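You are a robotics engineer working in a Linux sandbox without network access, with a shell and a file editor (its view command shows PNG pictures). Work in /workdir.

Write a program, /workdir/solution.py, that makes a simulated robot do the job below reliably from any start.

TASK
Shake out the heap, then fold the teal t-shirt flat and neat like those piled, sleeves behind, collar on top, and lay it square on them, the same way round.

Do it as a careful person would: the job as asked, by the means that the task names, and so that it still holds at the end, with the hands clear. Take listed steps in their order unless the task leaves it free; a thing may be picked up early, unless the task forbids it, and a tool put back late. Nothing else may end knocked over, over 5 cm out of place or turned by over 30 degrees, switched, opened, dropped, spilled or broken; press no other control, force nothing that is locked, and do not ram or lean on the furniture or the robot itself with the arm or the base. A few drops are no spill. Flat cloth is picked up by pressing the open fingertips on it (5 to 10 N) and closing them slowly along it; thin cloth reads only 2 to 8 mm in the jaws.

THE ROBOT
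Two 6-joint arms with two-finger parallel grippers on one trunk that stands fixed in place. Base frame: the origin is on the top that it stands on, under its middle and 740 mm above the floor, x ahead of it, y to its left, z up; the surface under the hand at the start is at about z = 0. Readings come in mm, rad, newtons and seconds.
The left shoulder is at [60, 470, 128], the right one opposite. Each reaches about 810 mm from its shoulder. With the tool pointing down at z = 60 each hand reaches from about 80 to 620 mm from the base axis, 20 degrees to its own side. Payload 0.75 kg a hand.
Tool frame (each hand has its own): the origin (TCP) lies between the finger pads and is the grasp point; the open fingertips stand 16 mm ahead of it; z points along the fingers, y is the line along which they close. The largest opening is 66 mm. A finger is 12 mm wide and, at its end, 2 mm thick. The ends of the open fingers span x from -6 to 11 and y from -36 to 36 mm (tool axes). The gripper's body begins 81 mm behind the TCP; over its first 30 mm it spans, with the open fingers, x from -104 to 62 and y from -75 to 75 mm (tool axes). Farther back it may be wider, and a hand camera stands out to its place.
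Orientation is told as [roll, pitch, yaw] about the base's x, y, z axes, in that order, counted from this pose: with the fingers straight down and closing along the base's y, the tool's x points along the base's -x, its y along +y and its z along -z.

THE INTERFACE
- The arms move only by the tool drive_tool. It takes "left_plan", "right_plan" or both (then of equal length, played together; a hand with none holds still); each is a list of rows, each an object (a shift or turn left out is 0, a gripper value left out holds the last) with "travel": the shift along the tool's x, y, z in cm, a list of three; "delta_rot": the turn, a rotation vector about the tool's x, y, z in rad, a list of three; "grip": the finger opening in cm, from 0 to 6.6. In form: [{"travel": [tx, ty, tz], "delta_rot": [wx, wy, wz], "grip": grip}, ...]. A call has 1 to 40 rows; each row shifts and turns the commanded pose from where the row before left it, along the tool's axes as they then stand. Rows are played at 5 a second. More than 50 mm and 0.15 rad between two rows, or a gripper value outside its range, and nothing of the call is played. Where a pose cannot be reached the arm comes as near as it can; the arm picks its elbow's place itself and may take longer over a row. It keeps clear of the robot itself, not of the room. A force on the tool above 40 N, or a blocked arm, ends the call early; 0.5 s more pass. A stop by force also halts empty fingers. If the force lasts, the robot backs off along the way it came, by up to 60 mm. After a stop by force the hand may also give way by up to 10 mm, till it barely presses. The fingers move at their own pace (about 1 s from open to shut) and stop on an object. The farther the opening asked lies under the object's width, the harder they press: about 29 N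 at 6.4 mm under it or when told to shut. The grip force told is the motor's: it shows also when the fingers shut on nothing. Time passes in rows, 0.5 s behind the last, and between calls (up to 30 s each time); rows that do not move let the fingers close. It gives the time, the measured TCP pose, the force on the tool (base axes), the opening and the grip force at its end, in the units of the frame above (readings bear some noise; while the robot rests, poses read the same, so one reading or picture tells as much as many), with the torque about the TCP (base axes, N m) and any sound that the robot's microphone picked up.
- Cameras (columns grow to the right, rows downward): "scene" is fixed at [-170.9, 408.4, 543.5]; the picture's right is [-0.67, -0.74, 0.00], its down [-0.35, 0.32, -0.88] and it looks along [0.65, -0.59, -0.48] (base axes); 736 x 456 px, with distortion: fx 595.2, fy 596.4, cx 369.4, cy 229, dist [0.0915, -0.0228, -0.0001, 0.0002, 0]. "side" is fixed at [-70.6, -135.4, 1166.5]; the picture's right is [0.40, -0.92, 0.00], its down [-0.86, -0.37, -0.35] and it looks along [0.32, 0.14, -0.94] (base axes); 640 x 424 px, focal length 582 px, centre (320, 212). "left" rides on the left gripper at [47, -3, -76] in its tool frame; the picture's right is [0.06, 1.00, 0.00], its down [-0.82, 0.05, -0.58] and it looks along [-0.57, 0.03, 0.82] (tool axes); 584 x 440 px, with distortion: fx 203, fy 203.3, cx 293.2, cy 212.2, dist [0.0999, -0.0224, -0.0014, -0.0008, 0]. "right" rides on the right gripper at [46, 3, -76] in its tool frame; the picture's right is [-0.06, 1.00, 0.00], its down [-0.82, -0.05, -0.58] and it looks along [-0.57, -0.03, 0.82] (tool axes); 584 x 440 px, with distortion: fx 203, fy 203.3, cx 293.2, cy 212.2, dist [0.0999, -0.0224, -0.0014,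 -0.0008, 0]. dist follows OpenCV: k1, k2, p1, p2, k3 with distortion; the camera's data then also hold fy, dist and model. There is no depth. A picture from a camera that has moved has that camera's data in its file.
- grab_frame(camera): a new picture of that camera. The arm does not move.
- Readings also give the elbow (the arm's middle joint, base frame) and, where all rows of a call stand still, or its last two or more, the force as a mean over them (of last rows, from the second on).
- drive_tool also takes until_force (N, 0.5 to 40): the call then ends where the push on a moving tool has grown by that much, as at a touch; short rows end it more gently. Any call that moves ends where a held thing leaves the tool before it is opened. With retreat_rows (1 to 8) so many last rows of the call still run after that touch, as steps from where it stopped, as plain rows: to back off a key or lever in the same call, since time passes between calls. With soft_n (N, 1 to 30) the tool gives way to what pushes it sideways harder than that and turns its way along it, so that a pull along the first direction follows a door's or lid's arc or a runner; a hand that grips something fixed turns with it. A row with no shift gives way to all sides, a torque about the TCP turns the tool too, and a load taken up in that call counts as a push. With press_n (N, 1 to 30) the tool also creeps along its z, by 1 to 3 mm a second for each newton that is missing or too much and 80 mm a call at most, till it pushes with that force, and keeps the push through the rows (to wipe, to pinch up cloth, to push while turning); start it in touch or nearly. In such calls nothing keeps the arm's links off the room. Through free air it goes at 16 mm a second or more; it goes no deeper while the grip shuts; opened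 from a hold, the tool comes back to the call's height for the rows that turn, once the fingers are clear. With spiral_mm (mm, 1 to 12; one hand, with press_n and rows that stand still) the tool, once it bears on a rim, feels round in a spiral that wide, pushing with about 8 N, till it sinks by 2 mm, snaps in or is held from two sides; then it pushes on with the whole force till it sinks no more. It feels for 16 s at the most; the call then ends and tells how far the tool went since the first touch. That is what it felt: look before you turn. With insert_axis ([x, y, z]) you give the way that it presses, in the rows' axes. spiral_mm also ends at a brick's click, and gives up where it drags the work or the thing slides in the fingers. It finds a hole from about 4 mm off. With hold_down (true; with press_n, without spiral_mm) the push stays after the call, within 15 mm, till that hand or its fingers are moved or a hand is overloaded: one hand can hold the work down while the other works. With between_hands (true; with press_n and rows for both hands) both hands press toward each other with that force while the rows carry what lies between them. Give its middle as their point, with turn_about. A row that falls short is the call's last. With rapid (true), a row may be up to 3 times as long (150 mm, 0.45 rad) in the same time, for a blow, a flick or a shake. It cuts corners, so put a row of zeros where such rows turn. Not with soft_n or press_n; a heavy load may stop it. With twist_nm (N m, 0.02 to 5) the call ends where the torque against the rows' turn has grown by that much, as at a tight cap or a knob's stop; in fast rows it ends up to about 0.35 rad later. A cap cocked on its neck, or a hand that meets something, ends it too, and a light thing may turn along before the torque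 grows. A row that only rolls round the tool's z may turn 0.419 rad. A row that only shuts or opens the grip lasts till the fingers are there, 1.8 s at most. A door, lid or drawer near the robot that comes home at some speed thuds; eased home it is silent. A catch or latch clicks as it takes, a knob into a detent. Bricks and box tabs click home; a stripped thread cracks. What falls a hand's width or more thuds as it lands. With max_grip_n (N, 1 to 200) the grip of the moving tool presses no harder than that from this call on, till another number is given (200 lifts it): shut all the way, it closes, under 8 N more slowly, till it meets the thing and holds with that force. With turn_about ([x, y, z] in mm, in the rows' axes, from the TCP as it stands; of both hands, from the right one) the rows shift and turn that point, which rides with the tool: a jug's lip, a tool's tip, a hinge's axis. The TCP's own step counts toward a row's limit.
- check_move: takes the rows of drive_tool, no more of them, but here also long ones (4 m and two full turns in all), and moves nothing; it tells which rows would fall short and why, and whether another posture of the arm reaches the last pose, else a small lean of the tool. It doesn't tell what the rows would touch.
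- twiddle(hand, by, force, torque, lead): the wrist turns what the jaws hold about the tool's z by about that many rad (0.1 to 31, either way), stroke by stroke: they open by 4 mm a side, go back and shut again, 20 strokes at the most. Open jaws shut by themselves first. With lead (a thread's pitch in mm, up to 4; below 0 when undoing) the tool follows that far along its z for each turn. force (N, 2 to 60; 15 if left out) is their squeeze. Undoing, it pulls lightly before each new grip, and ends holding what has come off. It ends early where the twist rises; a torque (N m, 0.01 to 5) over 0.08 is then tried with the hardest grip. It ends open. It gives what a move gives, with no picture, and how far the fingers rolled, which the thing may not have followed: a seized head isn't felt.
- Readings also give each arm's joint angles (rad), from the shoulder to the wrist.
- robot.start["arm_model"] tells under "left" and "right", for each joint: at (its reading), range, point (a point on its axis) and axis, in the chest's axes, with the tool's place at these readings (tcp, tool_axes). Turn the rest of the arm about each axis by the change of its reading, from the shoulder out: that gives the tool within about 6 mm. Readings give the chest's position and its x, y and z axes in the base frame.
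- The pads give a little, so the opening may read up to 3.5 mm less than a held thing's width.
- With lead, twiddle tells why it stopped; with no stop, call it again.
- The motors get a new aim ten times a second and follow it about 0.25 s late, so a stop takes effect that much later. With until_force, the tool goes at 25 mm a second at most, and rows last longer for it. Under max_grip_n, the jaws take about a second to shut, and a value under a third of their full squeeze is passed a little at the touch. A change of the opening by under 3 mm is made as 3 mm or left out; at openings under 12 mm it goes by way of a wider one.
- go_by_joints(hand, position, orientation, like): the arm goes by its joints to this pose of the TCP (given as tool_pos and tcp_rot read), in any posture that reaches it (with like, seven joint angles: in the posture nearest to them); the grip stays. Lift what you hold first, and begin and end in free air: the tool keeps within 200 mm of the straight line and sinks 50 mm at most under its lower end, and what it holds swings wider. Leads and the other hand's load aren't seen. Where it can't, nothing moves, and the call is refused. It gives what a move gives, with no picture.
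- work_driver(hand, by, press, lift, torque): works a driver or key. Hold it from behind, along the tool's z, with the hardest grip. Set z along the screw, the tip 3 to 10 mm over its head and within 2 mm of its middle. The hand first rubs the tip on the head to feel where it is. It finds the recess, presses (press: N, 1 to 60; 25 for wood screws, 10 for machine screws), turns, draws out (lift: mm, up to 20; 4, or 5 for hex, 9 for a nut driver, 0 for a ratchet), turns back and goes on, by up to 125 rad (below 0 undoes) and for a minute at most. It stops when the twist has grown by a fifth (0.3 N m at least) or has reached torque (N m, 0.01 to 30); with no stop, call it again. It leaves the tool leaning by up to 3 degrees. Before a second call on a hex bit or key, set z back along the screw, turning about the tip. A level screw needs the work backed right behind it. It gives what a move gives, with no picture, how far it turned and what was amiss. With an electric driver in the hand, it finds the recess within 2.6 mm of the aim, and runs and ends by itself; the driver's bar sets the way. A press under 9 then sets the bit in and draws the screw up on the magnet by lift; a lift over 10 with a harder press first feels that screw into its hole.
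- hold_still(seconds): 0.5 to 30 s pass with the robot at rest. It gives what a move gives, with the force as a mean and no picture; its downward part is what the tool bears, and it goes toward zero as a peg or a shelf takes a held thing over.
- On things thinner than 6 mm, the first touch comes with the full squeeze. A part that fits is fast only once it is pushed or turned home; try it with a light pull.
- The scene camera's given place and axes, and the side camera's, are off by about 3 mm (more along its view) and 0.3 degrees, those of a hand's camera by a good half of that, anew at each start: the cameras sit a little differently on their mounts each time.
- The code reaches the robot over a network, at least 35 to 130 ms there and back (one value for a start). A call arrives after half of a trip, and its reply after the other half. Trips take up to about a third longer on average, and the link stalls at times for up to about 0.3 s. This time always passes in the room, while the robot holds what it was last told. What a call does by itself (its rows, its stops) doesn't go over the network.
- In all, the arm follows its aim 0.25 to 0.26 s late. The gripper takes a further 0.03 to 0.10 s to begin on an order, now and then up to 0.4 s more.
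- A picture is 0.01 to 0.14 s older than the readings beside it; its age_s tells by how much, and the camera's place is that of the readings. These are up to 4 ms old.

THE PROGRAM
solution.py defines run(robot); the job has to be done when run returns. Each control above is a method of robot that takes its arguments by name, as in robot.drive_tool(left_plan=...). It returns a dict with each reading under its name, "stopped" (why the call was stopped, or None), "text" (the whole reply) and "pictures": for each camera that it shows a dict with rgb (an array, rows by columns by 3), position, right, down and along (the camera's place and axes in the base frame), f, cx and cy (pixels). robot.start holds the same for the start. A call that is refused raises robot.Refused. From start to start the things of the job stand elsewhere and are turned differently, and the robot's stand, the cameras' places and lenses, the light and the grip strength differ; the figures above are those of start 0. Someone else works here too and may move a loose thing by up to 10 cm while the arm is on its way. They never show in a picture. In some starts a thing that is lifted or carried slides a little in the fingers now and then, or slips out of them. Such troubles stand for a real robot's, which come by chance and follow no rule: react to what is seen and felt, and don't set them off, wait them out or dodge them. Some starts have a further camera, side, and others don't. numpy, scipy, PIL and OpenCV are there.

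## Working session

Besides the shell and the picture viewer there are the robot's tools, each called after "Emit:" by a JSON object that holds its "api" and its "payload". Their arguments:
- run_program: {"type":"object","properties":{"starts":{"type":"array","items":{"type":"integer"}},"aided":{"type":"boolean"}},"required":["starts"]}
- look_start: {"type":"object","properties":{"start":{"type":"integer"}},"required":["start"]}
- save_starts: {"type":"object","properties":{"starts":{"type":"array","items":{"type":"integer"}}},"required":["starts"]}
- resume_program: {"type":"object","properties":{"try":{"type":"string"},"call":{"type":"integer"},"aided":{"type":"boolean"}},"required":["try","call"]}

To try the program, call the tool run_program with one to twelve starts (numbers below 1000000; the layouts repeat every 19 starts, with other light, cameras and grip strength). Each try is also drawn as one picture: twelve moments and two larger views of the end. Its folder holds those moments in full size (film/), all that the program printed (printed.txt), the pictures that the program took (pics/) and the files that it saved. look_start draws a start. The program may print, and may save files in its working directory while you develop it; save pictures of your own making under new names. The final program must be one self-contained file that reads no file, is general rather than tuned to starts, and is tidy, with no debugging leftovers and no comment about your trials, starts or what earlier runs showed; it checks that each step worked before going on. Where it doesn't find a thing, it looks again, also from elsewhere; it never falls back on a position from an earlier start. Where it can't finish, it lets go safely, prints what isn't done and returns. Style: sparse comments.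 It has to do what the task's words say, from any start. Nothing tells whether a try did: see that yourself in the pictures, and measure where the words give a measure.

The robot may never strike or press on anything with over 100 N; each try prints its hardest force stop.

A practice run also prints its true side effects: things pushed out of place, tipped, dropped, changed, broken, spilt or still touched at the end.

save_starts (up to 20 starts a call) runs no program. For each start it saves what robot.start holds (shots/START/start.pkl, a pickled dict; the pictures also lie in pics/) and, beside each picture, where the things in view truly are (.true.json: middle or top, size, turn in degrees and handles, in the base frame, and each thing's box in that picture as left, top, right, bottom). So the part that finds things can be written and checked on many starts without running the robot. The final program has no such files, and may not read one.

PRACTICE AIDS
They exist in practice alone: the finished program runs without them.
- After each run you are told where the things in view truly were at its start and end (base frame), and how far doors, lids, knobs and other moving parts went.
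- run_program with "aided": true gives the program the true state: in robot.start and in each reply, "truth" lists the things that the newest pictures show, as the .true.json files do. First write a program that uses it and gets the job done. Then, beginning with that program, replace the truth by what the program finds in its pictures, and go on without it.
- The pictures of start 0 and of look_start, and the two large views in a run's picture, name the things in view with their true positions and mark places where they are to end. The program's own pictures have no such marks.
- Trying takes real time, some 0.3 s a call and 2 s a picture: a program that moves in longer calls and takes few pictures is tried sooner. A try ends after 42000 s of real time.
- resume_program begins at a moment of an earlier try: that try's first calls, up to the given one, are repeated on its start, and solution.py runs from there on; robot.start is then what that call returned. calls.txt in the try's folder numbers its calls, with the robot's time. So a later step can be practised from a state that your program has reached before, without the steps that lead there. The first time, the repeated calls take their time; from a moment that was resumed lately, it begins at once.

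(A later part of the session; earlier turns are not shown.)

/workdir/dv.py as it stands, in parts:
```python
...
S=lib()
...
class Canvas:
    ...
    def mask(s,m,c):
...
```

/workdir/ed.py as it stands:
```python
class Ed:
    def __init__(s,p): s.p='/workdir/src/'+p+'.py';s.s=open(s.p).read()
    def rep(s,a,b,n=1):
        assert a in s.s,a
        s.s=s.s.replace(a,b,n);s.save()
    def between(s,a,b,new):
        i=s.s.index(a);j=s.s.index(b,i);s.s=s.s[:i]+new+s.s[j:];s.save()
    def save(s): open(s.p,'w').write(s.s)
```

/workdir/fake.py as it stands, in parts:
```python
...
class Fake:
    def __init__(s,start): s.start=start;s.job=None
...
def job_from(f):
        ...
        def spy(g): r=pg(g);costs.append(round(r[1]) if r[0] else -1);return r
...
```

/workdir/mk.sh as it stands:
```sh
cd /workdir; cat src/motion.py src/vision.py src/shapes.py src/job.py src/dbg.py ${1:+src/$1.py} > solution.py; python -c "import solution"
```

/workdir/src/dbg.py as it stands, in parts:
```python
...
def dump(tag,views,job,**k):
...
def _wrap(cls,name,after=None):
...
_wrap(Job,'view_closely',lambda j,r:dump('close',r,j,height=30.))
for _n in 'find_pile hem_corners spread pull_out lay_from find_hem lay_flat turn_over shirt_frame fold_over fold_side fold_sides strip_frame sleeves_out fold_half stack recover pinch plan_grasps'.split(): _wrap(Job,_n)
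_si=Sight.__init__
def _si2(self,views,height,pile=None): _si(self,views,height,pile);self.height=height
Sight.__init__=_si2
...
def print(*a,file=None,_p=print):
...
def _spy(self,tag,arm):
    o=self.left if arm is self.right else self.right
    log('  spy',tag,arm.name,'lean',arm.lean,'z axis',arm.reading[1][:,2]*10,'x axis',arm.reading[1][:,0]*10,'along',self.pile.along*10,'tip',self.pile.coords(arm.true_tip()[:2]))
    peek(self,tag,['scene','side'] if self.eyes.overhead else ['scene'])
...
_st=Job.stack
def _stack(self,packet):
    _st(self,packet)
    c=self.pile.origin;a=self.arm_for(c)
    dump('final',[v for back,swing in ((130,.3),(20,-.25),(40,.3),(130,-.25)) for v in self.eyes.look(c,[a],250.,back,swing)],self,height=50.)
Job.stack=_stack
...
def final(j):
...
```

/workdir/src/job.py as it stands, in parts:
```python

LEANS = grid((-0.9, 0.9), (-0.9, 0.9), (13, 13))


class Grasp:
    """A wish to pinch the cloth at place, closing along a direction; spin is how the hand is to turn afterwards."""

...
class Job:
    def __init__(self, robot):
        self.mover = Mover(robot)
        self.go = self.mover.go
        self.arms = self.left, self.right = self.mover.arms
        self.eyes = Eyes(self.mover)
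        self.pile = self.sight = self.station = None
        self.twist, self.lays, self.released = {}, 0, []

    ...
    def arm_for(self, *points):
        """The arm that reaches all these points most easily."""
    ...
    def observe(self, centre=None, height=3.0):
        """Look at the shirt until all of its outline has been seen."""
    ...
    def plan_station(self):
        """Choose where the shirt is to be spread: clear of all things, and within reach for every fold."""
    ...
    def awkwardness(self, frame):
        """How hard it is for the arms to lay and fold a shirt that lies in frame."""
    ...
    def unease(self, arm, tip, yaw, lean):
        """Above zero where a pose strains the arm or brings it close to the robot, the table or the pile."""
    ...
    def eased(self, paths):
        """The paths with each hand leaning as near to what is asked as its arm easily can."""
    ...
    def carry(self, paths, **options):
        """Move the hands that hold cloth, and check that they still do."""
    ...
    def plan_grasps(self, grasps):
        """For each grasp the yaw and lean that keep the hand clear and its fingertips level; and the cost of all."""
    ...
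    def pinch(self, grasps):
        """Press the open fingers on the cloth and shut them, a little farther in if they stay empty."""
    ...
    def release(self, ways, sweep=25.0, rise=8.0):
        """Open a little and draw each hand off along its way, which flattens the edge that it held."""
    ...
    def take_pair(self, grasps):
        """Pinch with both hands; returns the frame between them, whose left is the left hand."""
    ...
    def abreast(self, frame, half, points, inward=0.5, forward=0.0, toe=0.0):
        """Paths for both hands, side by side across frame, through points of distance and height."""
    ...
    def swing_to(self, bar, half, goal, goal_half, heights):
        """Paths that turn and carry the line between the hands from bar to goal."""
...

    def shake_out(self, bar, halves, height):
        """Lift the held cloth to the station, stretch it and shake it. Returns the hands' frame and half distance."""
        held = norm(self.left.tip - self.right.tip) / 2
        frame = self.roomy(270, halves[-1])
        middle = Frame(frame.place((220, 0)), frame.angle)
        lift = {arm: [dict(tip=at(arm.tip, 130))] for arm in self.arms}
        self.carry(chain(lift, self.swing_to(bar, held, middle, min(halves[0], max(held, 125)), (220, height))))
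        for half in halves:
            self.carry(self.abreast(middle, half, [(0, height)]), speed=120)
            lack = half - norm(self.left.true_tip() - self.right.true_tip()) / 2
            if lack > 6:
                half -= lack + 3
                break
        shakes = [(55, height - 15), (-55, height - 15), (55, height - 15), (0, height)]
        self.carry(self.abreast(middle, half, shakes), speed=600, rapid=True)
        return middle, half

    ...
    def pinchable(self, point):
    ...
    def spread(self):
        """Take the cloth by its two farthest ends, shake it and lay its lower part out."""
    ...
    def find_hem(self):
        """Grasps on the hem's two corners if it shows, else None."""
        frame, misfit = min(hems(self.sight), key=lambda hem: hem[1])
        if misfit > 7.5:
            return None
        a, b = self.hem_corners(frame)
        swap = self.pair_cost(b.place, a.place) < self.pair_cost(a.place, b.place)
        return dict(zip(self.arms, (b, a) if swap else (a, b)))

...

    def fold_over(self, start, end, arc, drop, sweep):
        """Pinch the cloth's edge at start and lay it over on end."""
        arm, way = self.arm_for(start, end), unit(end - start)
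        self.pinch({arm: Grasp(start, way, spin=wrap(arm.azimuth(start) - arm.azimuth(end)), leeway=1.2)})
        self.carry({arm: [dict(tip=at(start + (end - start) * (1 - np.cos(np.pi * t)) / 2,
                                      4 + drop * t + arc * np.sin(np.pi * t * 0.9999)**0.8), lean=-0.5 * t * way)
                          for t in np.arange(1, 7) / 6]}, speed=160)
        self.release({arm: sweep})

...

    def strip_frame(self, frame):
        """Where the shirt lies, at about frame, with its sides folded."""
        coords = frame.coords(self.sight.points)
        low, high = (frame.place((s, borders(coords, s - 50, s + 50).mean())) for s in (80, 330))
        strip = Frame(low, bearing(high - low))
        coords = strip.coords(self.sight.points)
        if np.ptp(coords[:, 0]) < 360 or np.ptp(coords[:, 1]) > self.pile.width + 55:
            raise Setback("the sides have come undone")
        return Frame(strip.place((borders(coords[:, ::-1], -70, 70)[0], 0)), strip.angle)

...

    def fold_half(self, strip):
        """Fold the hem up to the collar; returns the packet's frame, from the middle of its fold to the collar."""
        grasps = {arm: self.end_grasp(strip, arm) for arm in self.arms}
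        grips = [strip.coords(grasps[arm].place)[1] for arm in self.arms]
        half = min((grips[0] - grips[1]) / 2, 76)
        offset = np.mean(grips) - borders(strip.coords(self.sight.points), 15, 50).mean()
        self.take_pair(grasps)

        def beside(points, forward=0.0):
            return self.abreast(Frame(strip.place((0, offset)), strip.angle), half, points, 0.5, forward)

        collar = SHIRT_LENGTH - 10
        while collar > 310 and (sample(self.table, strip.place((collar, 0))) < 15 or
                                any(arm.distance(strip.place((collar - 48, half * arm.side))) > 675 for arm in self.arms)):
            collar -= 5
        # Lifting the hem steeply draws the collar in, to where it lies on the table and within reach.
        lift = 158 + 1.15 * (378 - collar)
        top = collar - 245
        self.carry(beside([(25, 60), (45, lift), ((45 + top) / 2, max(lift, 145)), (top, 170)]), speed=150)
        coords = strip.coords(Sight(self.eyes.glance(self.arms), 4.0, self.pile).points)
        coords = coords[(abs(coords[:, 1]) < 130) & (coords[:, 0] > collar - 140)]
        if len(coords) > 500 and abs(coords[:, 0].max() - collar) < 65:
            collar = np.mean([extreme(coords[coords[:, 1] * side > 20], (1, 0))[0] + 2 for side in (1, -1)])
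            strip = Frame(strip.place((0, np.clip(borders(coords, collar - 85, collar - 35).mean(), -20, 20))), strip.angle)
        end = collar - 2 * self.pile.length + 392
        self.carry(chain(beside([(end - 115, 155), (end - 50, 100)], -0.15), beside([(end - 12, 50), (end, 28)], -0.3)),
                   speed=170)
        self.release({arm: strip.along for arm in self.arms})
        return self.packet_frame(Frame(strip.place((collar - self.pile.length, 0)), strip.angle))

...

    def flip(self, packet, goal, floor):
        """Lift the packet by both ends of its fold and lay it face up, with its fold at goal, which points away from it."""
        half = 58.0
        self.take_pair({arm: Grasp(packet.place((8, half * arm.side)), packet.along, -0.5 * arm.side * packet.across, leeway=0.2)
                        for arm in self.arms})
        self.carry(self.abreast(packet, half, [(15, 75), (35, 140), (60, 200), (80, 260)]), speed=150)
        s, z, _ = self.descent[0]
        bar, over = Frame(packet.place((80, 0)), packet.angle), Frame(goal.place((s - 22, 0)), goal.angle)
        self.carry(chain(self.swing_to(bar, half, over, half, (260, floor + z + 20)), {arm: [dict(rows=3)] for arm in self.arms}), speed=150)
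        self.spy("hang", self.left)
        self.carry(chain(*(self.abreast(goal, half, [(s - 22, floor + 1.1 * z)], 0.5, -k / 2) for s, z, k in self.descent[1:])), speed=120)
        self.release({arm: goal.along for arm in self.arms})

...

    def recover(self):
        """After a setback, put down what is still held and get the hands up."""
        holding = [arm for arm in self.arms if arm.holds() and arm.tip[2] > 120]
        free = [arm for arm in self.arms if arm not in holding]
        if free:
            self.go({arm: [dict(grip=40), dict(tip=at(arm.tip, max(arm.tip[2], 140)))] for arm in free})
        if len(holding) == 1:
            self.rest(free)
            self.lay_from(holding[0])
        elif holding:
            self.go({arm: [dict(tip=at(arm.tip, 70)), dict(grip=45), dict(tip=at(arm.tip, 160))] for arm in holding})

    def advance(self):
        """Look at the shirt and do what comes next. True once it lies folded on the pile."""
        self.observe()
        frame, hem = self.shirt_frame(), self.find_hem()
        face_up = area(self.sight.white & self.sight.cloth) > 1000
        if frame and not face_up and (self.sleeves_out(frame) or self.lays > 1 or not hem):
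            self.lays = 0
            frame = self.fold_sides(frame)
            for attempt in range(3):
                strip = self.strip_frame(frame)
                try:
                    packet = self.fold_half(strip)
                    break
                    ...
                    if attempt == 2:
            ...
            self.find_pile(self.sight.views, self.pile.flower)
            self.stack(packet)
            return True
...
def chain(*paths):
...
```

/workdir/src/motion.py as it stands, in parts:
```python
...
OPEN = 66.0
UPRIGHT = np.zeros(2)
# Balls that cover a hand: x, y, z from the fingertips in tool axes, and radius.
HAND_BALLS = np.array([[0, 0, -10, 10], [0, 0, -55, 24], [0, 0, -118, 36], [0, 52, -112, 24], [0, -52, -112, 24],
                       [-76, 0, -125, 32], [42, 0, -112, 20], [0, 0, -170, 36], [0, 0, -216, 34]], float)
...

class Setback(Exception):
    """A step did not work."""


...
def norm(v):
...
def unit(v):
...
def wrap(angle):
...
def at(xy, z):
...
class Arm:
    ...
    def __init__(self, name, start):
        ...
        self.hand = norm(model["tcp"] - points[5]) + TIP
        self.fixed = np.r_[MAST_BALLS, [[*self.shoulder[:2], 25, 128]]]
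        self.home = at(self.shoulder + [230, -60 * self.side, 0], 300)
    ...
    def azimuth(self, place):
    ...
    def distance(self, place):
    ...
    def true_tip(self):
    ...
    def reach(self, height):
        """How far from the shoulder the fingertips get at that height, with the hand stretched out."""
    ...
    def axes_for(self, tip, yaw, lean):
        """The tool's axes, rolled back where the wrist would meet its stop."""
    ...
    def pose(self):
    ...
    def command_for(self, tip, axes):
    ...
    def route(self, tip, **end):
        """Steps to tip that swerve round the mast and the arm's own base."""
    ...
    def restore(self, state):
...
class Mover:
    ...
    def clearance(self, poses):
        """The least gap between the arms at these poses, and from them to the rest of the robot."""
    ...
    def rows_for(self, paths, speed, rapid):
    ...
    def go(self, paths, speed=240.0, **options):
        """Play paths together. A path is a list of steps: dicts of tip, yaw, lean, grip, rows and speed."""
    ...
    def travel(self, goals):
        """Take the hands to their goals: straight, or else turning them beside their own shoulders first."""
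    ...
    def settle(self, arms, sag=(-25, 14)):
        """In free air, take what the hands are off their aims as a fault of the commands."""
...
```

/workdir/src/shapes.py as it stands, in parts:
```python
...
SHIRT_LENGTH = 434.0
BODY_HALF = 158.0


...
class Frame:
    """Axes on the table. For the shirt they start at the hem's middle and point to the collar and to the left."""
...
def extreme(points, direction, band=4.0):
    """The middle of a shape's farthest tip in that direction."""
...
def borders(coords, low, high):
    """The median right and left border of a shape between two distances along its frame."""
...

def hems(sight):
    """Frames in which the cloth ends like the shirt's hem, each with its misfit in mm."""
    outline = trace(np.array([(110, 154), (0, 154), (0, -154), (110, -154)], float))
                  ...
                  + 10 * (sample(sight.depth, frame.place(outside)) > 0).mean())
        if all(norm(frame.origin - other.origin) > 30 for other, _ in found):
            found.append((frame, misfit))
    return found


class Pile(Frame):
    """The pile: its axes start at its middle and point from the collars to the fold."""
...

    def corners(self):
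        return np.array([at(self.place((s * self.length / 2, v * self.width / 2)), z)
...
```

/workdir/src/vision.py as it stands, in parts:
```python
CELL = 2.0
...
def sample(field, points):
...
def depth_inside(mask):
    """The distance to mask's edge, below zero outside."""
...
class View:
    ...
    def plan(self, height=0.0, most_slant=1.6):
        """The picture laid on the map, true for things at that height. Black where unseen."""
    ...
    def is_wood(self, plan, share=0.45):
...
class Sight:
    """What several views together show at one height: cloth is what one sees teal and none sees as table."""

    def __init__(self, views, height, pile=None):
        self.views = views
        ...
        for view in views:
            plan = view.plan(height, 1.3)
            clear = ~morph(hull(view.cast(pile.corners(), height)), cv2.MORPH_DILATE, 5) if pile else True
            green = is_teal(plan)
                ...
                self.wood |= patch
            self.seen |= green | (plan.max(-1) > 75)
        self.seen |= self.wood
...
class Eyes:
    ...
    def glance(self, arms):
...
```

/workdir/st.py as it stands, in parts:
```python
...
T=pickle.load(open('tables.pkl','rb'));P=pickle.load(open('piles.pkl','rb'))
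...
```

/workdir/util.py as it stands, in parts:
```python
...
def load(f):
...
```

```bash
cd /workdir && cp -r src old/src_034 && cat > p1.py <<'E'
from ed import Ed
m=Ed('motion')
m.between('HAND_BALLS = ','\n\nclass Setback','''HAND_BALLS = np.array([[0, 0, -10, 10], [0, 0, -55, 27], [0, 0, -118, 38], [0, 47, -96, 25], [0, -47, -96, 25],
                       [-80, 0, -127, 28], [42, 0, -112, 20], [0, 0, -170, 35], [0, 0, -216, 34]], float)
MAST_BALLS = np.array([[0, 0, 15, 54], [0, 0, 70, 35]] + [[15 - 0.27 * z, 0, z, 24] for z in range(110, 700, 30)])
BASE_BALLS = np.array([[0, 0, 25, 125], [0, 0, 63, 99], [-137, 0, 39, 85]])
''')
m.rep("np.r_[MAST_BALLS, [[*self.shoulder[:2], 25, 128]]]","np.r_[MAST_BALLS, BASE_BALLS + [*self.shoulder[:2], 0, 0]]")
v=Ed('vision')
v.rep("def __init__(self, views, height, pile=None):","def __init__(self, views, height, pile=None, most_slant=1.3):")
v.rep("plan = view.plan(height, 1.3)\n            clear","plan = view.plan(height, most_slant)\n            clear")
v.rep("self.seen |= green | (plan.max(-1) > 75)","self.seen |= green | print_ | view.is_wood(plan, 0.2)")
s=Ed('shapes')
s.rep("""        if all(norm(frame.origin - other.origin) > 30 for other, _ in found):
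            found.append((frame, misfit))
    return found
""","""        found.append((frame, misfit))
    return min(found, key=lambda hem: hem[1])
""")
s.rep('''def hems(sight):
    """Frames in which the cloth ends like the shirt's hem, each with its misfit in mm."""''','''def edges(sight, frame, side, rows):
    """At these distances along frame, how far to that side the cloth gives way to bare table; nan where it is hidden."""
    across = np.arange(24.0, 290.0, CELL)
    lines = frame.place(np.stack(np.meshgrid(rows, side * across, indexing="ij"), -1))
    teal, wood = (sample(mask.astype(np.float32), lines) > 0.5 for mask in (sight.teal, sight.wood))
    index, bare = np.arange(len(across)), wood.argmax(1)
    last = (teal * index * (index < bare[:, None])).max(1)
    return np.where((last > 0) & (bare - last < 7), across[last] + CELL / 2, np.nan)


def median_seen(values, otherwise):
    seen = values[np.isfinite(values)]
    return np.median(seen) if len(seen) > 2 else otherwise


def follow(sight, frame, side, before):
    """The frame, moved with the cloth's edge on that side, which lay so far out at SIDE_ROWS."""
    slide = side * (edges(sight, frame, side, SIDE_ROWS) - before)
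    seen = abs(slide) < 45
    middle, swing = least_squares(lambda x: np.r_[x[0] + x[1] * (SIDE_ROWS[seen] / 180 - 1) - slide[seen], 0.3 * x],
                                  (0, 0), loss="soft_l1", f_scale=3).x
    return Frame(frame.place((0, middle - swing)), frame.angle + swing / 180)


def fit_hem(sight):
    """The frame in which the cloth ends most like the shirt's hem, and the misfit in mm."""''')
s.rep("BODY_HALF = 158.0\n","SIDE_ROWS = np.r_[30:236:6, 290:330:4]\nCHEST_ROWS = np.r_[270:380:4]\nHEM_ROWS = np.r_[30:120:4]\n")
j=Ed('job')
j.rep("frame, misfit = min(hems(self.sight), key=lambda hem: hem[1])\n        if misfit > 7.5:","frame, misfit = fit_hem(self.sight)\n        if misfit > min(7.5 + self.spreads / 2, 10):")
j.rep("self.twist, self.lays, self.released = {}, 0, []","self.twist, self.released = {}, []\n        self.lays = self.spreads = 0")
j.between("        lift = {arm: [dict(tip=at(arm.tip, 130))] for arm in self.arms}\n        self.carry(chain(lift","        shakes = ",'''        lift = {arm: [dict(tip=at(arm.tip, 130))] for arm in self.arms}
        self.carry(chain(lift, self.swing_to(bar, held, middle, min(halves[0], max(held, 125)), (220, height))))
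        slack = min(self.lack(), 9)
        for half in halves:
            self.carry(self.abreast(middle, half, [(0, height)]), speed=120)
            if self.lack() - slack > 6.5:
                half -= self.lack() - slack + 3
                break
''')
j.rep("    def shake_out(self",'''    def lack(self):
        """How far each hand stays behind when they are to part."""
        return (norm(self.left.tip - self.right.tip) - norm(self.left.true_tip() - self.right.true_tip())) / 2

    def shake_out(self''')
j.between("    def fold_over(self","    def strip_frame",'''    def crease_excess(self, frame, side, rows):
        """While a flap is held: how much too far out its crease lies at these rows."""
        sight = Sight(self.eyes.glance(self.arms), 7.0, self.pile, 2.5)
        slide = median_seen(edges(sight, frame, -side, rows) - edges(self.sight, frame, -side, rows), 0.0)
        return median_seen(edges(sight, frame, side, rows) + np.clip(slide, -5, 25) - self.pile.crease(), 0.0)

    def fold_over(self, frame, side, start, end, arc, rows=None):
        """Pinch the cloth's edge at start, lay it over on end, and draw it on until the crease at rows is in place."""
        room = end[1] + self.pile.crease() - 25
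        start, end = frame.place(np.multiply([start, end], (1, side)))
        arm, way = self.arm_for(start, end), unit(end - start)
        self.pinch({arm: Grasp(start, way, spin=wrap(arm.azimuth(start) - arm.azimuth(end)), leeway=1.2)})
        self.carry({arm: [dict(tip=at(start + (end - start) * (1 - np.cos(np.pi * t)) / 2,
                                      4 + 13 * t + arc * np.sin(np.pi * t * 0.9999)**0.8), lean=-0.5 * t * way)
                          for t in np.arange(1, 7) / 6]}, speed=160)
        room = min(room, 60)
        while rows is not None and (pull := min(1.8 * self.crease_excess(frame, side, rows), 30, room)) > 5:
            self.carry({arm: [dict(tip=arm.tip - at(side * pull * frame.across, 0)), {}]}, speed=80)
            room -= pull
        self.release({arm: -side * frame.across})

    def next_fold(self, frame, side, hem_folded):
        """What is to be folded over next on that side, as the arguments of fold_over; None if it is all in."""
        half = self.pile.width / 2
        coords = frame.coords(self.sight.points) * (1, side)
        sleeve = borders(coords, 306, 324)[1]
        if sleeve > half + 40:
            start = np.array([315, sleeve - 8])
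            while start[1] > 150 and not self.pinchable(frame.place(start * (1, side))):
                start[1] -= 4
            end = np.array([315, 2 * half + 20 - start[1]])
            return start, end, min(95, 0.55 * (start[1] - end[1])), CHEST_ROWS
        out = coords[(coords[:, 1] > half + (20 if hem_folded else 8)) & (coords[:, 0] < 110)]
        if len(out) > 15:
            start = extreme(out, (-0.6, 1)) + (5, -7)
            end = np.array([14, min(2 * half - start[1], start[1] - 50)])
            return start, end, 0.4 * (start[1] - end[1]), HEM_ROWS
        out = coords[(coords[:, 1] > half + 20) & (sample(self.table, self.sight.points) > 15)]
        if len(out) > 15:
            start = extreme(out, (0, 1)) - (0, 6)
            end = np.array([start[0], min(2 * half - start[1], start[1] - 50)])
            return start, end, 0.4 * (start[1] - end[1]), None
        return None

    def fold_side(self, frame, side):
        """Fold a side on to the back: first by its sleeve, then by its hem, then by whatever still sticks out."""
        opposite, hem_folded = edges(self.sight, frame, -side, SIDE_ROWS), False
        for _ in range(5):
            fold = self.next_fold(frame, side, hem_folded)
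            if fold is None:
                break
            try:
                self.fold_over(frame, side, *fold)
                hem_folded |= fold[-1] is HEM_ROWS
            except Setback as setback:
                print(setback)
                self.recover()
            frame = follow(self.observe(frame.place((220, 0)), 5.0), frame, -side, opposite)
        return frame

    def fold_sides(self, frame):
        """Fold both sides with their sleeves on to the back, the second one along the first."""
        frame = self.fold_side(frame, 1)
        crease = self.pile.crease()
        frame = follow(self.sight, frame, 1, np.clip(edges(self.sight, frame, 1, SIDE_ROWS), crease, crease + 8))
        return self.fold_side(frame, -1)

''')
s.rep("    def corners(self):",'''    def crease(self):
        """How far from the middle line a side is creased; the folds widen a little as they settle."""
        return self.width / 2 - 6

    def corners(self):''')
j.rep("def fold_half(self, strip):","def fold_half(self, strip, length):")
j.rep("end = collar - 2 * self.pile.length + 392","end = collar - 2 * length + 392")
j.rep("strip.place((collar - self.pile.length, 0))","strip.place((collar - length, 0))")
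j.between("    def flip(self","    def recover(self",'''    # Stacking

    def aim(self):
        """Where the packet is to lie: square on the pile, but clear of the arms' bases."""
        shift = np.zeros(2)
        for arm in self.arms:
            nearest = min(map(arm.distance, self.pile.corners()))
            shift += unit(self.pile.origin - arm.shoulder[:2]) * np.clip(120 - nearest, 0, 10)
        return Frame(self.pile.place((self.pile.length / 2, 0)) + shift, self.pile.angle)

    def lowering(self):
        """Paths on which both hands lay the hanging packet on the pile, from its collar to its fold."""
        return chain(*(self.abreast(self.aim(), FOLD_GRIP, [(s - 35, self.pile.height + 1.1 * z)], 0.5, -lean / 2)
                       for s, z, lean in DESCENT))

    def both_reach_pile(self):
        if abs(wrap(self.pile.angle)) > 1.4:
            return False
        self.twist = {arm: -arm.side * np.pi / 2 for arm in self.arms}
        for steps in zip(*self.eased(self.lowering()).values()):
            poses = {arm: (step["tip"], arm.axes_for(step["tip"], step["yaw"], step["lean"]))
                     for arm, step in zip(self.arms, steps)}
            if self.mover.clearance(poses) < 5 or any(
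                    self.unease(arm, step["tip"], step["yaw"], step["lean"]) > 6 or arm.distance(step["tip"]) > arm.reach(step["tip"][2])
                    for arm, step in zip(self.arms, steps)):
                return False
        return True

    def stack_with_both(self, packet):
        """Lift the packet by both ends of its fold and lay it face up on the pile."""
        spin = wrap(self.pile.angle - packet.angle)
        self.take_pair({arm: Grasp(packet.place((8, FOLD_GRIP * arm.side)), packet.along, -0.5 * arm.side * packet.across,
                                   spin=spin, leeway=0.2) for arm in self.arms})
        self.carry(self.abreast(packet, FOLD_GRIP, [(15, 75), (35, 140), (60, 200), (80, 260), (80, 300)]), speed=150)
        s, z, _ = DESCENT[0]
        bar, over = Frame(packet.place((80, 0)), packet.angle), Frame(self.aim().place((s - 35, 0)), packet.angle + spin)
        self.carry(chain(self.swing_to(bar, FOLD_GRIP, over, FOLD_GRIP, (300, self.pile.height + 1.1 * z)),
                         {arm: [dict(rows=3)] for arm in self.arms}), speed=150)
        self.spy("hang", self.left)
        self.carry(self.lowering(), speed=120)
        self.release({arm: self.pile.along for arm in self.arms})

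    def stack_with_one(self, packet):
        """Lift the packet by the middle of its fold and lay it face up on the pile."""
        aim, spot = self.aim(), packet.place((23, 0))
        path = [dict(tip=at(aim.place((s - 44, 0)), self.pile.height + z), lean=-lean * aim.along) for s, z, lean in DESCENT]
        arm = self.arm_for(spot, path[-1]["tip"], aim.place((-180, 0)))
        drift = arm.azimuth(path[-1]["tip"]) - arm.azimuth(spot)
        spin = wrap(aim.angle - packet.angle - drift)
        # A deep pinch raises a ridge that keeps the hanging packet flat.
        self.pinch({arm: Grasp(spot, packet.along, opening=OPEN, spin=spin, leeway=0.0)})
        self.carry({arm: [dict(tip=at(packet.place((s, 0)), z)) for s, z in ((30, 75), (55, 130), (85, 180), (130, 290))]},
                   speed=150)
        self.carry({arm: arm.route(path[0]["tip"], yaw=arm.yaw + drift + spin, lean=UPRIGHT) + [dict(rows=3)]}, speed=150)
        self.spy("hang", arm)
        self.carry({arm: path[1:]}, speed=120)
        self.release({arm: aim.along}, 30)

    def smooth(self, spots):
        """At each spot along the pile's middle, set the fingertips down and part them to flatten the cloth."""
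        arm = self.arm_for(*(self.pile.place((s, 0)) for s in spots))
        for s in spots:
            place = self.pile.place((s, 0))
            plans, cost = self.plan_grasps({arm: Grasp(place, self.pile.across, opening=12.0, leeway=0.15)})
            if cost > 200:
                continue
            self.mover.travel({arm: dict(plans[arm], tip=at(place, 140))})
            self.go({arm: [dict(tip=at(place, self.pile.height + 8), speed=90)]})
            for _ in range(6):
                if arm.force[2] > 6:
                    break
                self.go({arm: [dict(tip=arm.tip - [0, 0, 3])]})
            self.go({arm: [dict(grip=OPEN, rows=7), dict(tip=at(place, 140))]})

    def stack(self, packet, both):
        if both and self.both_reach_pile():
            self.stack_with_both(packet)
        else:
            self.stack_with_one(packet)
            self.spy("final", None)
            self.smooth((-20, -65))

''')
j.rep("packet = self.fold_half(strip)","packet = self.fold_half(strip, self.pile.length - 12 * both)")
j.rep("            frame = self.fold_sides(frame)\n","            frame = self.fold_sides(frame)\n            both = self.both_reach_pile()\n")
j.rep("self.stack(packet)","self.stack(packet, both)")
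j.rep("            self.lays = 0\n            self.spread()","            self.lays = 0\n            self.spread()\n            self.spreads += 1")
j.rep("(13, 13))\n","""(13, 13))
FOLD_GRIP = 58.0
# How a hanging packet is laid down: distance from the end, height and backward lean of the fingers.
DESCENT = [(-230, 260, 0), (-230, 185, 0), (-185, 175, 0), (-125, 140, 0.1), (-70, 90, 0.3), (-25, 40, 0.6), (0, 16, 0.6)]
""")
d=Ed('dbg')
d.rep("def _si2(self,views,height,pile=None): _si(self,views,height,pile);self.height=height","def _si2(self,views,height,pile=None,*a): _si(self,views,height,pile,*a);self.height=height;LAST[:]=[self]\nLAST=[]")
d.rep("for _n in 'find_pile","_wrap(Job,'crease_excess',lambda j,r:dump('hold',LAST[0].views,j,height=7.))\nfor _n in 'both_reach_pile smooth find_pile")
d.rep("    o=self.left if arm is self.right else self.right\n","    if tag=='final': return final(self)\n")
d.rep("def _stack(self,packet):\n    _st(self,packet)","def _stack(self,*a):\n    _st(self,*a)")
d.rep("((130,.3),(20,-.25),(40,.3),(130,-.25))","((130,.3),(20,-.25),(40,.3))")
E
python p1.py && ./mk.sh && cat > br.py <<'E'
from fake import *
P=pickle.load(open('piles.pkl','rb'))
np.set_printoptions(precision=0,suppress=True)
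j=job_from('runs/024_start38/06_look.pkl')
for k in range(19):
    j.pile=p=S.Pile(P[k][0],P[k][1]-np.pi/2,222,187,36)
    r=j.both_reach_pile();o=[]
    j.twist = {arm: -arm.side * np.pi / 2 for arm in j.arms}
    for steps in zip(*j.eased(j.lowering()).values()):
        poses = {arm: (step["tip"], arm.axes_for(step["tip"], step["yaw"], step["lean"])) for arm, step in zip(j.arms, steps)}
        o.append(f"{j.mover.clearance(poses):.0f}/"+','.join(f"{j.unease(a,s['tip'],s['yaw'],s['lean']):.0f}:{np.degrees(np.arccos(-poses[a][1][2,2])):.0f}" for a,s in zip(j.arms,steps)))
    print(k,r,*o)
E
python br.py
```

```text
0 False 111/0:29,0:102 111/0:29,0:79 111/0:29,0:78 111/0:29,0:77 111/0:30,0:78 110/0:25,4:87 110/0:23,24:85
1 True 109/0:24,0:78 110/0:29,0:65 109/0:27,0:59 79/0:23,0:49 53/0:22,0:41 51/0:23,0:37 55/0:26,0:36
2 False 110/0:25,0:89 110/0:29,0:74 110/0:29,0:66 107/0:29,0:55 74/0:25,0:46 51/0:19,0:42 47/0:18,0:40
3 True 107/0:23,0:64 97/0:29,0:53 79/0:29,0:44 41/0:25,0:32 25/0:20,0:30 32/0:17,0:33 36/0:19,0:33
4 False -19/301:100,0:28 -21/290:96,0:29 -19/272:95,0:29 -15/249:93,0:29 -17/259:90,0:30 -24/264:87,0:33 -27/276:86,0:33
5 True 77/0:19,0:51 48/0:19,0:40 56/0:19,0:43 88/0:29,0:46 101/0:30,0:50 109/0:33,0:55 109/0:33,0:59
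6 True 107/0:25,0:72 107/0:29,0:60 89/0:29,0:50 57/0:29,0:36 41/0:30,0:30 39/0:33,0:33 36/0:30,0:33
7 False 108/0:19,92:103 110/0:28,78:97 110/0:28,55:97 110/0:28,27:94 110/0:23,4:90 108/0:16,0:73 103/0:14,0:68
8 True 100/0:29,0:51 71/0:29,0:40 75/0:29,0:42 79/0:29,0:43 88/0:30,0:45 97/0:30,0:49 98/0:28,0:51
9 True 48/0:29,0:31 41/0:29,0:29 41/0:29,0:29 51/0:29,0:32 66/0:30,0:36 22/0:26,0:41 19/0:14,0:44
10 False 110/0:29,0:77 110/0:29,0:64 110/0:29,0:69 110/0:29,0:77 110/0:30,9:90 110/0:33,44:87 109/0:33,66:85
11 False 109/0:27,0:89 109/0:27,0:74 109/0:29,0:90 109/0:29,31:94 109/0:30,65:90 108/0:33,121:87 108/0:33,146:85
12 False 91/13:5,0:81 79/0:25,0:68 107/0:29,0:63 109/0:29,0:55 92/0:30,0:49 83/0:33,0:47 82/0:33,0:46
13 True 87/0:29,0:46 58/0:29,0:35 45/0:29,0:30 41/0:29,0:29 41/0:30,0:30 39/0:33,0:33 39/0:33,0:33
14 False 110/0:26,56:103 104/0:29,41:98 111/0:29,35:97 111/0:29,28:94 111/0:30,27:90 111/0:33,33:87 111/0:33,49:85
15 False 63/0:15,29:103 70/0:15,13:98 42/0:14,0:80 17/0:19,0:61 18/0:23,0:51 22/0:21,0:50 21/2:21,0:59
16 True 110/0:29,0:64 102/0:29,0:52 93/0:29,0:49 76/0:29,0:42 60/0:30,0:37 52/0:32,0:37 49/0:29,0:37
17 True 110/0:29,0:69 109/0:29,0:58 100/0:29,0:52 76/0:29,0:43 52/0:30,0:34 34/0:26,0:33 34/0:23,0:33
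18 True 84/0:29,0:45 55/0:29,0:34 44/0:29,0:30 41/0:29,0:29 41/0:30,0:30 39/0:33,0:33 39/0:33,0:33
```

```bash
cd /workdir && cat > p2.py <<'E'
from ed import Ed
m=Ed('motion')
m.rep("    def go(self, paths",'''    def allows(self, paths):
        """Whether the arms would keep clear on these paths, were they at their first steps."""
        before = [arm.state() for arm in self.arms]
        for arm, path in paths.items():
            arm.tip, arm.yaw, arm.lean = (path[0][key] for key in ("tip", "yaw", "lean"))
            arm.command = arm.command_for(*arm.pose())
        try:
            return bool(self.rows_for(paths, 240.0, False))
        except NoWay:
            return False
        finally:
            for arm, state in zip(self.arms, before):
                arm.restore(state)

    def go(self, paths''')
j=Ed('job')
j.between("    def lowering(self)","    def stack_with_one",'''    def flipping(self, packet):
        """Paths on which both hands take the packet by its fold to hang before the pile, and then lay it on."""
        aim, top = self.aim(), self.pile.height
        aim = Frame(aim.origin, packet.angle + wrap(aim.angle - packet.angle))
        lift = self.abreast(packet, FOLD_GRIP, [(15, 75), (35, 140), (60, 200), (80, 260), (80, top + 255)])
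        swing = self.swing_to(Frame(packet.place((80, 0)), packet.angle), FOLD_GRIP,
                              Frame(aim.place((-245, 0)), aim.angle), FOLD_GRIP, (top + 255, top + 255))
        lower = chain(self.abreast(aim, FOLD_GRIP, [(-245, top + 203), (-215, top + 190), (-160, top + 154)]),
                      self.abreast(aim, FOLD_GRIP, [(-105, top + 99)], 0.5, -0.15),
                      self.abreast(aim, FOLD_GRIP, [(-60, top + 44), (-35, top + 18)], 0.5, -0.3))
        return chain(lift, swing), lower

    def both_can_stack(self, packet):
        self.twist = {arm: -arm.side * np.pi / 2 for arm in self.arms}
        paths = self.eased(chain(*self.flipping(packet)))
        return abs(wrap(self.pile.angle - packet.angle)) < 1.6 and self.mover.allows(paths) and all(
            self.unease(arm, step["tip"], step["yaw"], step["lean"]) < 6 and norm(step["tip"][:2]) > 110
            and arm.distance(step["tip"]) < arm.reach(step["tip"][2]) + 5 for arm, path in paths.items() for step in path)

    def stack_with_both(self, packet):
        """Lift the packet by both ends of its fold and lay it face up on the pile."""
        self.take_pair({arm: Grasp(packet.place((8, FOLD_GRIP * arm.side)), packet.along, -0.5 * arm.side * packet.across,
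                                   spin=wrap(self.pile.angle - packet.angle), leeway=0.2) for arm in self.arms})
        bring, lower = self.flipping(packet)
        self.carry(chain(bring, {arm: [dict(rows=3)] for arm in self.arms}), speed=150)
        self.spy("hang", self.left)
        self.carry(lower, speed=120)
        self.release({arm: self.pile.along for arm in self.arms})

''')
j.rep("if both and self.both_reach_pile():","if both and self.both_can_stack(packet):")
j.rep("both = self.both_reach_pile()","both = self.both_can_stack(Frame(frame.place((190, 0)), frame.angle))")
j.rep('''                paths[arm].append(dict(step, lean=arm.lean + t * (step["lean"] - arm.lean)))''','''                paths[arm].append(dict(step, lean=arm.lean + t * (step["lean"] - arm.lean)) if from_grasp else step)''')
j.rep("def swing_to(self, bar, half, goal, goal_half, heights):","def swing_to(self, bar, half, goal, goal_half, heights, from_grasp=False):")
j.rep("max(held, 125)), (220, height))))","max(held, 125)), (220, height), True)))")
j.between("FOLD_GRIP = 58.0\n","\n\nclass Grasp","FOLD_GRIP = 58.0\n")
j.rep("""        path = [dict(tip=at(aim.place((s - 44, 0)), self.pile.height + z), lean=-lean * aim.along) for s, z, lean in DESCENT]
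""","""        path = [dict(tip=at(aim.place((s, 0)), self.pile.height + z), lean=-lean * aim.along)
                for s, z, lean in ((-274, 260, 0), (-274, 185, 0), (-229, 175, 0), (-169, 140, 0.1), (-114, 90, 0.3),
                                   (-69, 40, 0.6), (-44, 16, 0.6))]
""")
d=Ed('dbg')
d.rep("both_reach_pile","both_can_stack")
E
python p2.py && ./mk.sh && cat > br.py <<'E'
from fake import *
import time
P=pickle.load(open('piles.pkl','rb'));T=pickle.load(open('tables.pkl','rb'))
np.set_printoptions(precision=0,suppress=True)
j=job_from('runs/024_start38/06_look.pkl')
print(type(T),len(T))
for k in range(19):
    j.pile=p=S.Pile(P[k][0],P[k][1]-np.pi/2,222,187,36)
    t=T[k];j.table=S.depth_inside(t) if t.dtype==bool else t
    j.plan_station();st=j.station;t0=time.time()
    print(k,st.origin,round(np.degrees(st.angle)),round(j.awkwardness(st),1),j.both_can_stack(S.Frame(st.place((190,0)),st.angle)),round(time.time()-t0,1))
E
python br.py; cat st.py
```

```text
<class 'dict'> 19
0 [ 62. -32.] -6 9.4 False 0.3
1 [ 54. -75.] -20 15.7 True 0.1
2 [ 57. -76.] -19 16.1 True 0.1
3 [  93. -101.] -31 63.5 True 0.1
4 [ 82. -21.] -3 8.2 False 2.0
5 [ 79. -31.] -4 9.5 True 0.0
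6 [ 45. -80.] -26 29.1 True 0.1
7 [ 69. -37.] 2 6.6 False 0.9
8 [ 54. -67.] -21 15.8 True 0.1
9 [142. -71.] 8 15.2 False 0.1
10 [ 83. -32.] 0 8.3 False 0.5
11 [84. -0.] -7 8.2 False 0.8
12 [87. 11.] -9 8.2 True 0.1
13 [ 91. -68.] -26 41.6 True 0.1
14 [83. -9.] -4 8.2 False 1.4
15 [84. -0.] -7 8.2 False 0.2
16 [ 48. -63.] -22 15.2 True 0.1
17 [ 42. -53.] -26 18.7 True 0.1
18 [ 44. -57.] -27 22.3 True 0.1
from dv import *
import time
start=pickle.load(open('shots/0/start.pkl','rb'))
class R: pass
r=R();r.start=start
T=pickle.load(open('tables.pkl','rb'));P=pickle.load(open('piles.pkl','rb'))
np.set_printoptions(precision=0,suppress=True)
ims=[]
for k in range(19):
    j=S.Job(r);tm=S.hull(np.array(T[k]));j.table=S.depth_inside(tm);j.pile=S.Pile(P[k][0],P[k][1]-np.pi/2,222,187,36)
    t=time.time();j.plan_station();f=j.station
    o=f.place(S.SHIRT_OUTLINE)
    print(k,f.origin,'%.0f'%np.degrees(f.angle),'awk %.0f'%j.awkwardness(f),'edge %.0f'%S.sample(j.table,o).min(),'pile %.0f'%S.sample(S.depth_inside(~j.pile.footprint()),o).min(),
      'short',[round(a.distance(f.place((424,143*a.side)))-a.reach(445)) for a in j.arms],'half',[round(a.distance(f.place((360,70*a.side)))) for a in j.arms],'%.1fs'%(time.time()-t))
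    c=Canvas(np.dstack([tm*90+j.open_top()*60]*3).astype(np.uint8),(-300,700,-600,600),0.55);c.line(o,(255,255,255));c.dot(j.pile.flower,(255,255,0));c.text(str(k));ims.append(c.im)
sheet(ims,5)
```

```bash
cd /workdir && sed -i 's/t=T\[k\];j.table=.*/j.table=S.depth_inside(S.hull(np.array(T[k])))/' br.py && python br.py && python st.py; grep -v "^  File\|^    " runs/024_start41/log.txt | grep -A25 "> lay_flat" | cut -c1-260; grep "^pile" runs/024_start41/log.txt
```

```text
<class 'dict'> 19
0 [65. 13.] -14 9.2 False 0.3
1 [ 58. -19.] -27 16.1 True 0.1
2 [65. -5.] -28 17.2 True 0.1
3 [ 97. -19.] -45 87.8 True 0.1
4 [ 82. -21.] -3 8.2 False 2.0
5 [60. -6.] -6 6.9 True 0.0
6 [ 37. -53.] -32 50.4 True 0.1
7 [60. -0.] -6 6.2 False 0.9
8 [67. -3.] -28 17.0 True 0.1
9 [116. -75.] 4 13.2 False 0.1
10 [ 82. -20.] -3 8.2 False 0.4
11 [83. -5.] 1 8.2 False 0.8
12 [60.  3.] -8 6.9 True 0.1
13 [ 54. -30.] -38 64.6 True 0.1
14 [ 82. -29.] -1 8.2 False 1.3
15 [ 83. -38.] 0 8.3 False 0.2
16 [66. -6.] -31 22.4 True 0.1
17 [66. -9.] -33 28.1 True 0.1
18 [ 45. -43.] -29 27.5 True 0.1
0 [65. 13.] -14 awk 9 edge 10 pile 14 short [-108, -274] half [604, 470] 0.3s
1 [ 58. -19.] -27 awk 16 edge -4 pile 14 short [-17, -388] half [687, 365] 0.3s
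2 [65. -5.] -28 awk 17 edge -27 pile 14 short [-16, -386] half [685, 370] 0.3s
3 [ 97. -19.] -45 awk 88 edge -60 pile 14 short [90, -484] half [773, 283] 0.3s
4 [ 82. -21.] -3 awk 8 edge 139 pile 118 short [-143, -200] half [582, 525] 0.3s
5 [60. -6.] -6 awk 7 edge 8 pile 16 short [-148, -232] half [574, 501] 0.3s
6 [ 37. -53.] -32 awk 50 edge -31 pile 14 short [27, -458] half [730, 294] 0.3s
7 [60. -0.] -6 awk 6 edge 7 pile 14 short [-155, -227] half [568, 507] 0.3s
8 [67. -3.] -28 awk 17 edge -24 pile 15 short [-17, -385] half [684, 372] 0.3s
9 [116. -75.] 4 awk 13 edge 22 pile 34 short [-127, -160] half [608, 548] 0.3s
10 [ 82. -20.] -3 awk 8 edge 37 pile 48 short [-143, -201] half [583, 525] 0.3s
11 [83. -5.] 1 awk 8 edge 35 pile 58 short [-173, -170] half [553, 554] 0.3s
12 [60.  3.] -8 awk 7 edge 8 pile 15 short [-142, -240] half [578, 496] 0.3s
13 [ 54. -30.] -38 awk 65 edge -41 pile 16 short [45, -477] half [739, 286] 0.3s
14 [ 82. -29.] -1 awk 8 edge 34 pile 48 short [-149, -194] half [579, 528] 0.3s
15 [ 83. -38.] 0 awk 8 edge 23 pile 147 short [-151, -191] half [579, 529] 0.3s
16 [66. -6.] -31 awk 22 edge -29 pile 15 short [-3, -404] half [696, 355] 0.3s
17 [66. -9.] -33 awk 28 edge -34 pile 14 short [9, -420] half [706, 341] 0.3s
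18 [ 45. -43.] -29 awk 28 edge -36 pile 14 short [5, -423] half [710, 327] 0.3s
> lay_flat call 62 [{left:G([406.5 -49.5],-175,sp 0.0), right:G([ 213.1 -274.8],95,sp 0.0)}]
< plan_grasps [{left:{yaw:-1.49, lean:[0. 0.], grip:45.00}}, 303.61]
< plan_grasps [{left:{yaw:-1.22, lean:[0. 0.], grip:45.00}}, 299.78]
< plan_grasps [{left:{yaw:-1.22, lean:[0. 0.], grip:45.00}}, 291.97]
< plan_grasps [{left:{yaw:-1.22, lean:[0. 0.], grip:45.00}}, 281.97]
< plan_grasps [{left:{yaw:-1.22, lean:[0. 0.], grip:45.00}}, 270.97]
< plan_grasps [{left:{yaw:-1.75, lean:[0.1 0.5], grip:45.00}}, 88.89]
< plan_grasps [{right:{yaw:0.08, lean:[0. 0.], grip:45.00}}, 5.12]
> pinch call 62 [{left:G([374.  -87.4],-175,sp -0.1), right:G([ 213.1 -274.8],95,sp -0.1)}]
< plan_grasps [{left:{yaw:-1.75, lean:[0.1 0.5], grip:45.00}, right:{yaw:0.08, lean:[0. 0.], grip:45.00}}, 94.02]
  reg 88(7,3.7) 85(8,3.8)
  go 63 t96 real 588  | l [374. -87. 135.] e [ 3.  1. -4.] F [-9. 18. -3.] o 45.1 | r [ 213. -275.  135.] e [1. 0. 1.] F [1. 1. 4.] o 44.5
  reg - -
  go 67 t98 real 592  | l [374. -87.  40.] e [ 6.  1. -0.] F [ 1. -2.  4.] o 45.1 | r [ 213. -275.   40.] e [3. 1. 4.] F [1. 1. 4.] o 44.5
  go 68 t100 real 600  | l [374. -87.   2.] e [ 3. -2.  8.] F [-6. 14.  9.] o 44.8 | r [ 213. -275.    3.] e [2. 0. 2.] F [1. 0. 6.] o 44.5
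  go 69 t100 real 612  | r [ 213. -275.    2.] e [2. 0. 2.] F [ 1. -0.  4.] o 44.5
  go 70 t101 real 623  | l [374. -87.  -2.] e [ 3. -2. 12.] F [-8. 15. 11.] o 44.8 | r [ 213. -275.    1.] e [2. 0. 3.] F [1. 1. 5.] o 44.5
  go 71 t102 real 634  | r [ 213. -275.   -1.] e [2. 1. 3.] F [1. 1. 7.] o 44.5
  go 72 t102 real 646  | r [ 213. -275.   -2.] e [2. 1. 4.] F [-2. -1. 10.] o 44.5
  go 73 t104 real 683  | l [374. -87.  -9.] e [-5. -7. 11.] F [ 0. -5. 13.] o 0.0 | r [ 213. -275.   -2.] e [2. 3. 4.] F [-3. -1.  8.] o 2.2
  go 74 t106 real 701  | l [374. -87.  60.] e [ -3.   3. -26.] F [ 1. -4. -6.] o 45.4
  go 75 t106 real 712  | l [368. -84.  40.] e [-1. -0. -7.] F [ 3. -8.  2.] o 45.4
  go 76 t108 real 731  | l [368. -84.   1.] e [-1. -3.  8.] F [-8. 16.  8.] o 45.1
  go 77 t108 real 743  | l [368. -84.  -5.] e [ 0. -5. 14.] F [-1. -0. 12.] o 45.1
  go 78 t110 real 771  | l [368. -84. -12.] e [-3. -6. 14.] F [ 2. -9. 13.] o 2.0
  go 79 t113 real 812  | l [325. -82. 485.] e [ -1. -11. -18.] F [ 2. -4. -1.] o 2.0 | r [ 156. -255.  485.] e [-4. -3.  0.] F [  1.  -4. -13.] o 2.2
pile Pile([420.1  85.6],-71.6,224x192x37,fl [433.8  45.9]) station Frame([ 82.5 -14.9],-44.2) (array([ 0.1,  0.2, -0.6, -0.4,  0.5, -1.9]), array([-2.3,  1.2, -0.5])) (array([ 0.2,  0. ,  0.7, -0.4, -2.9,  2.5]), array([-7.3, -0.1,  1.5]))
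```

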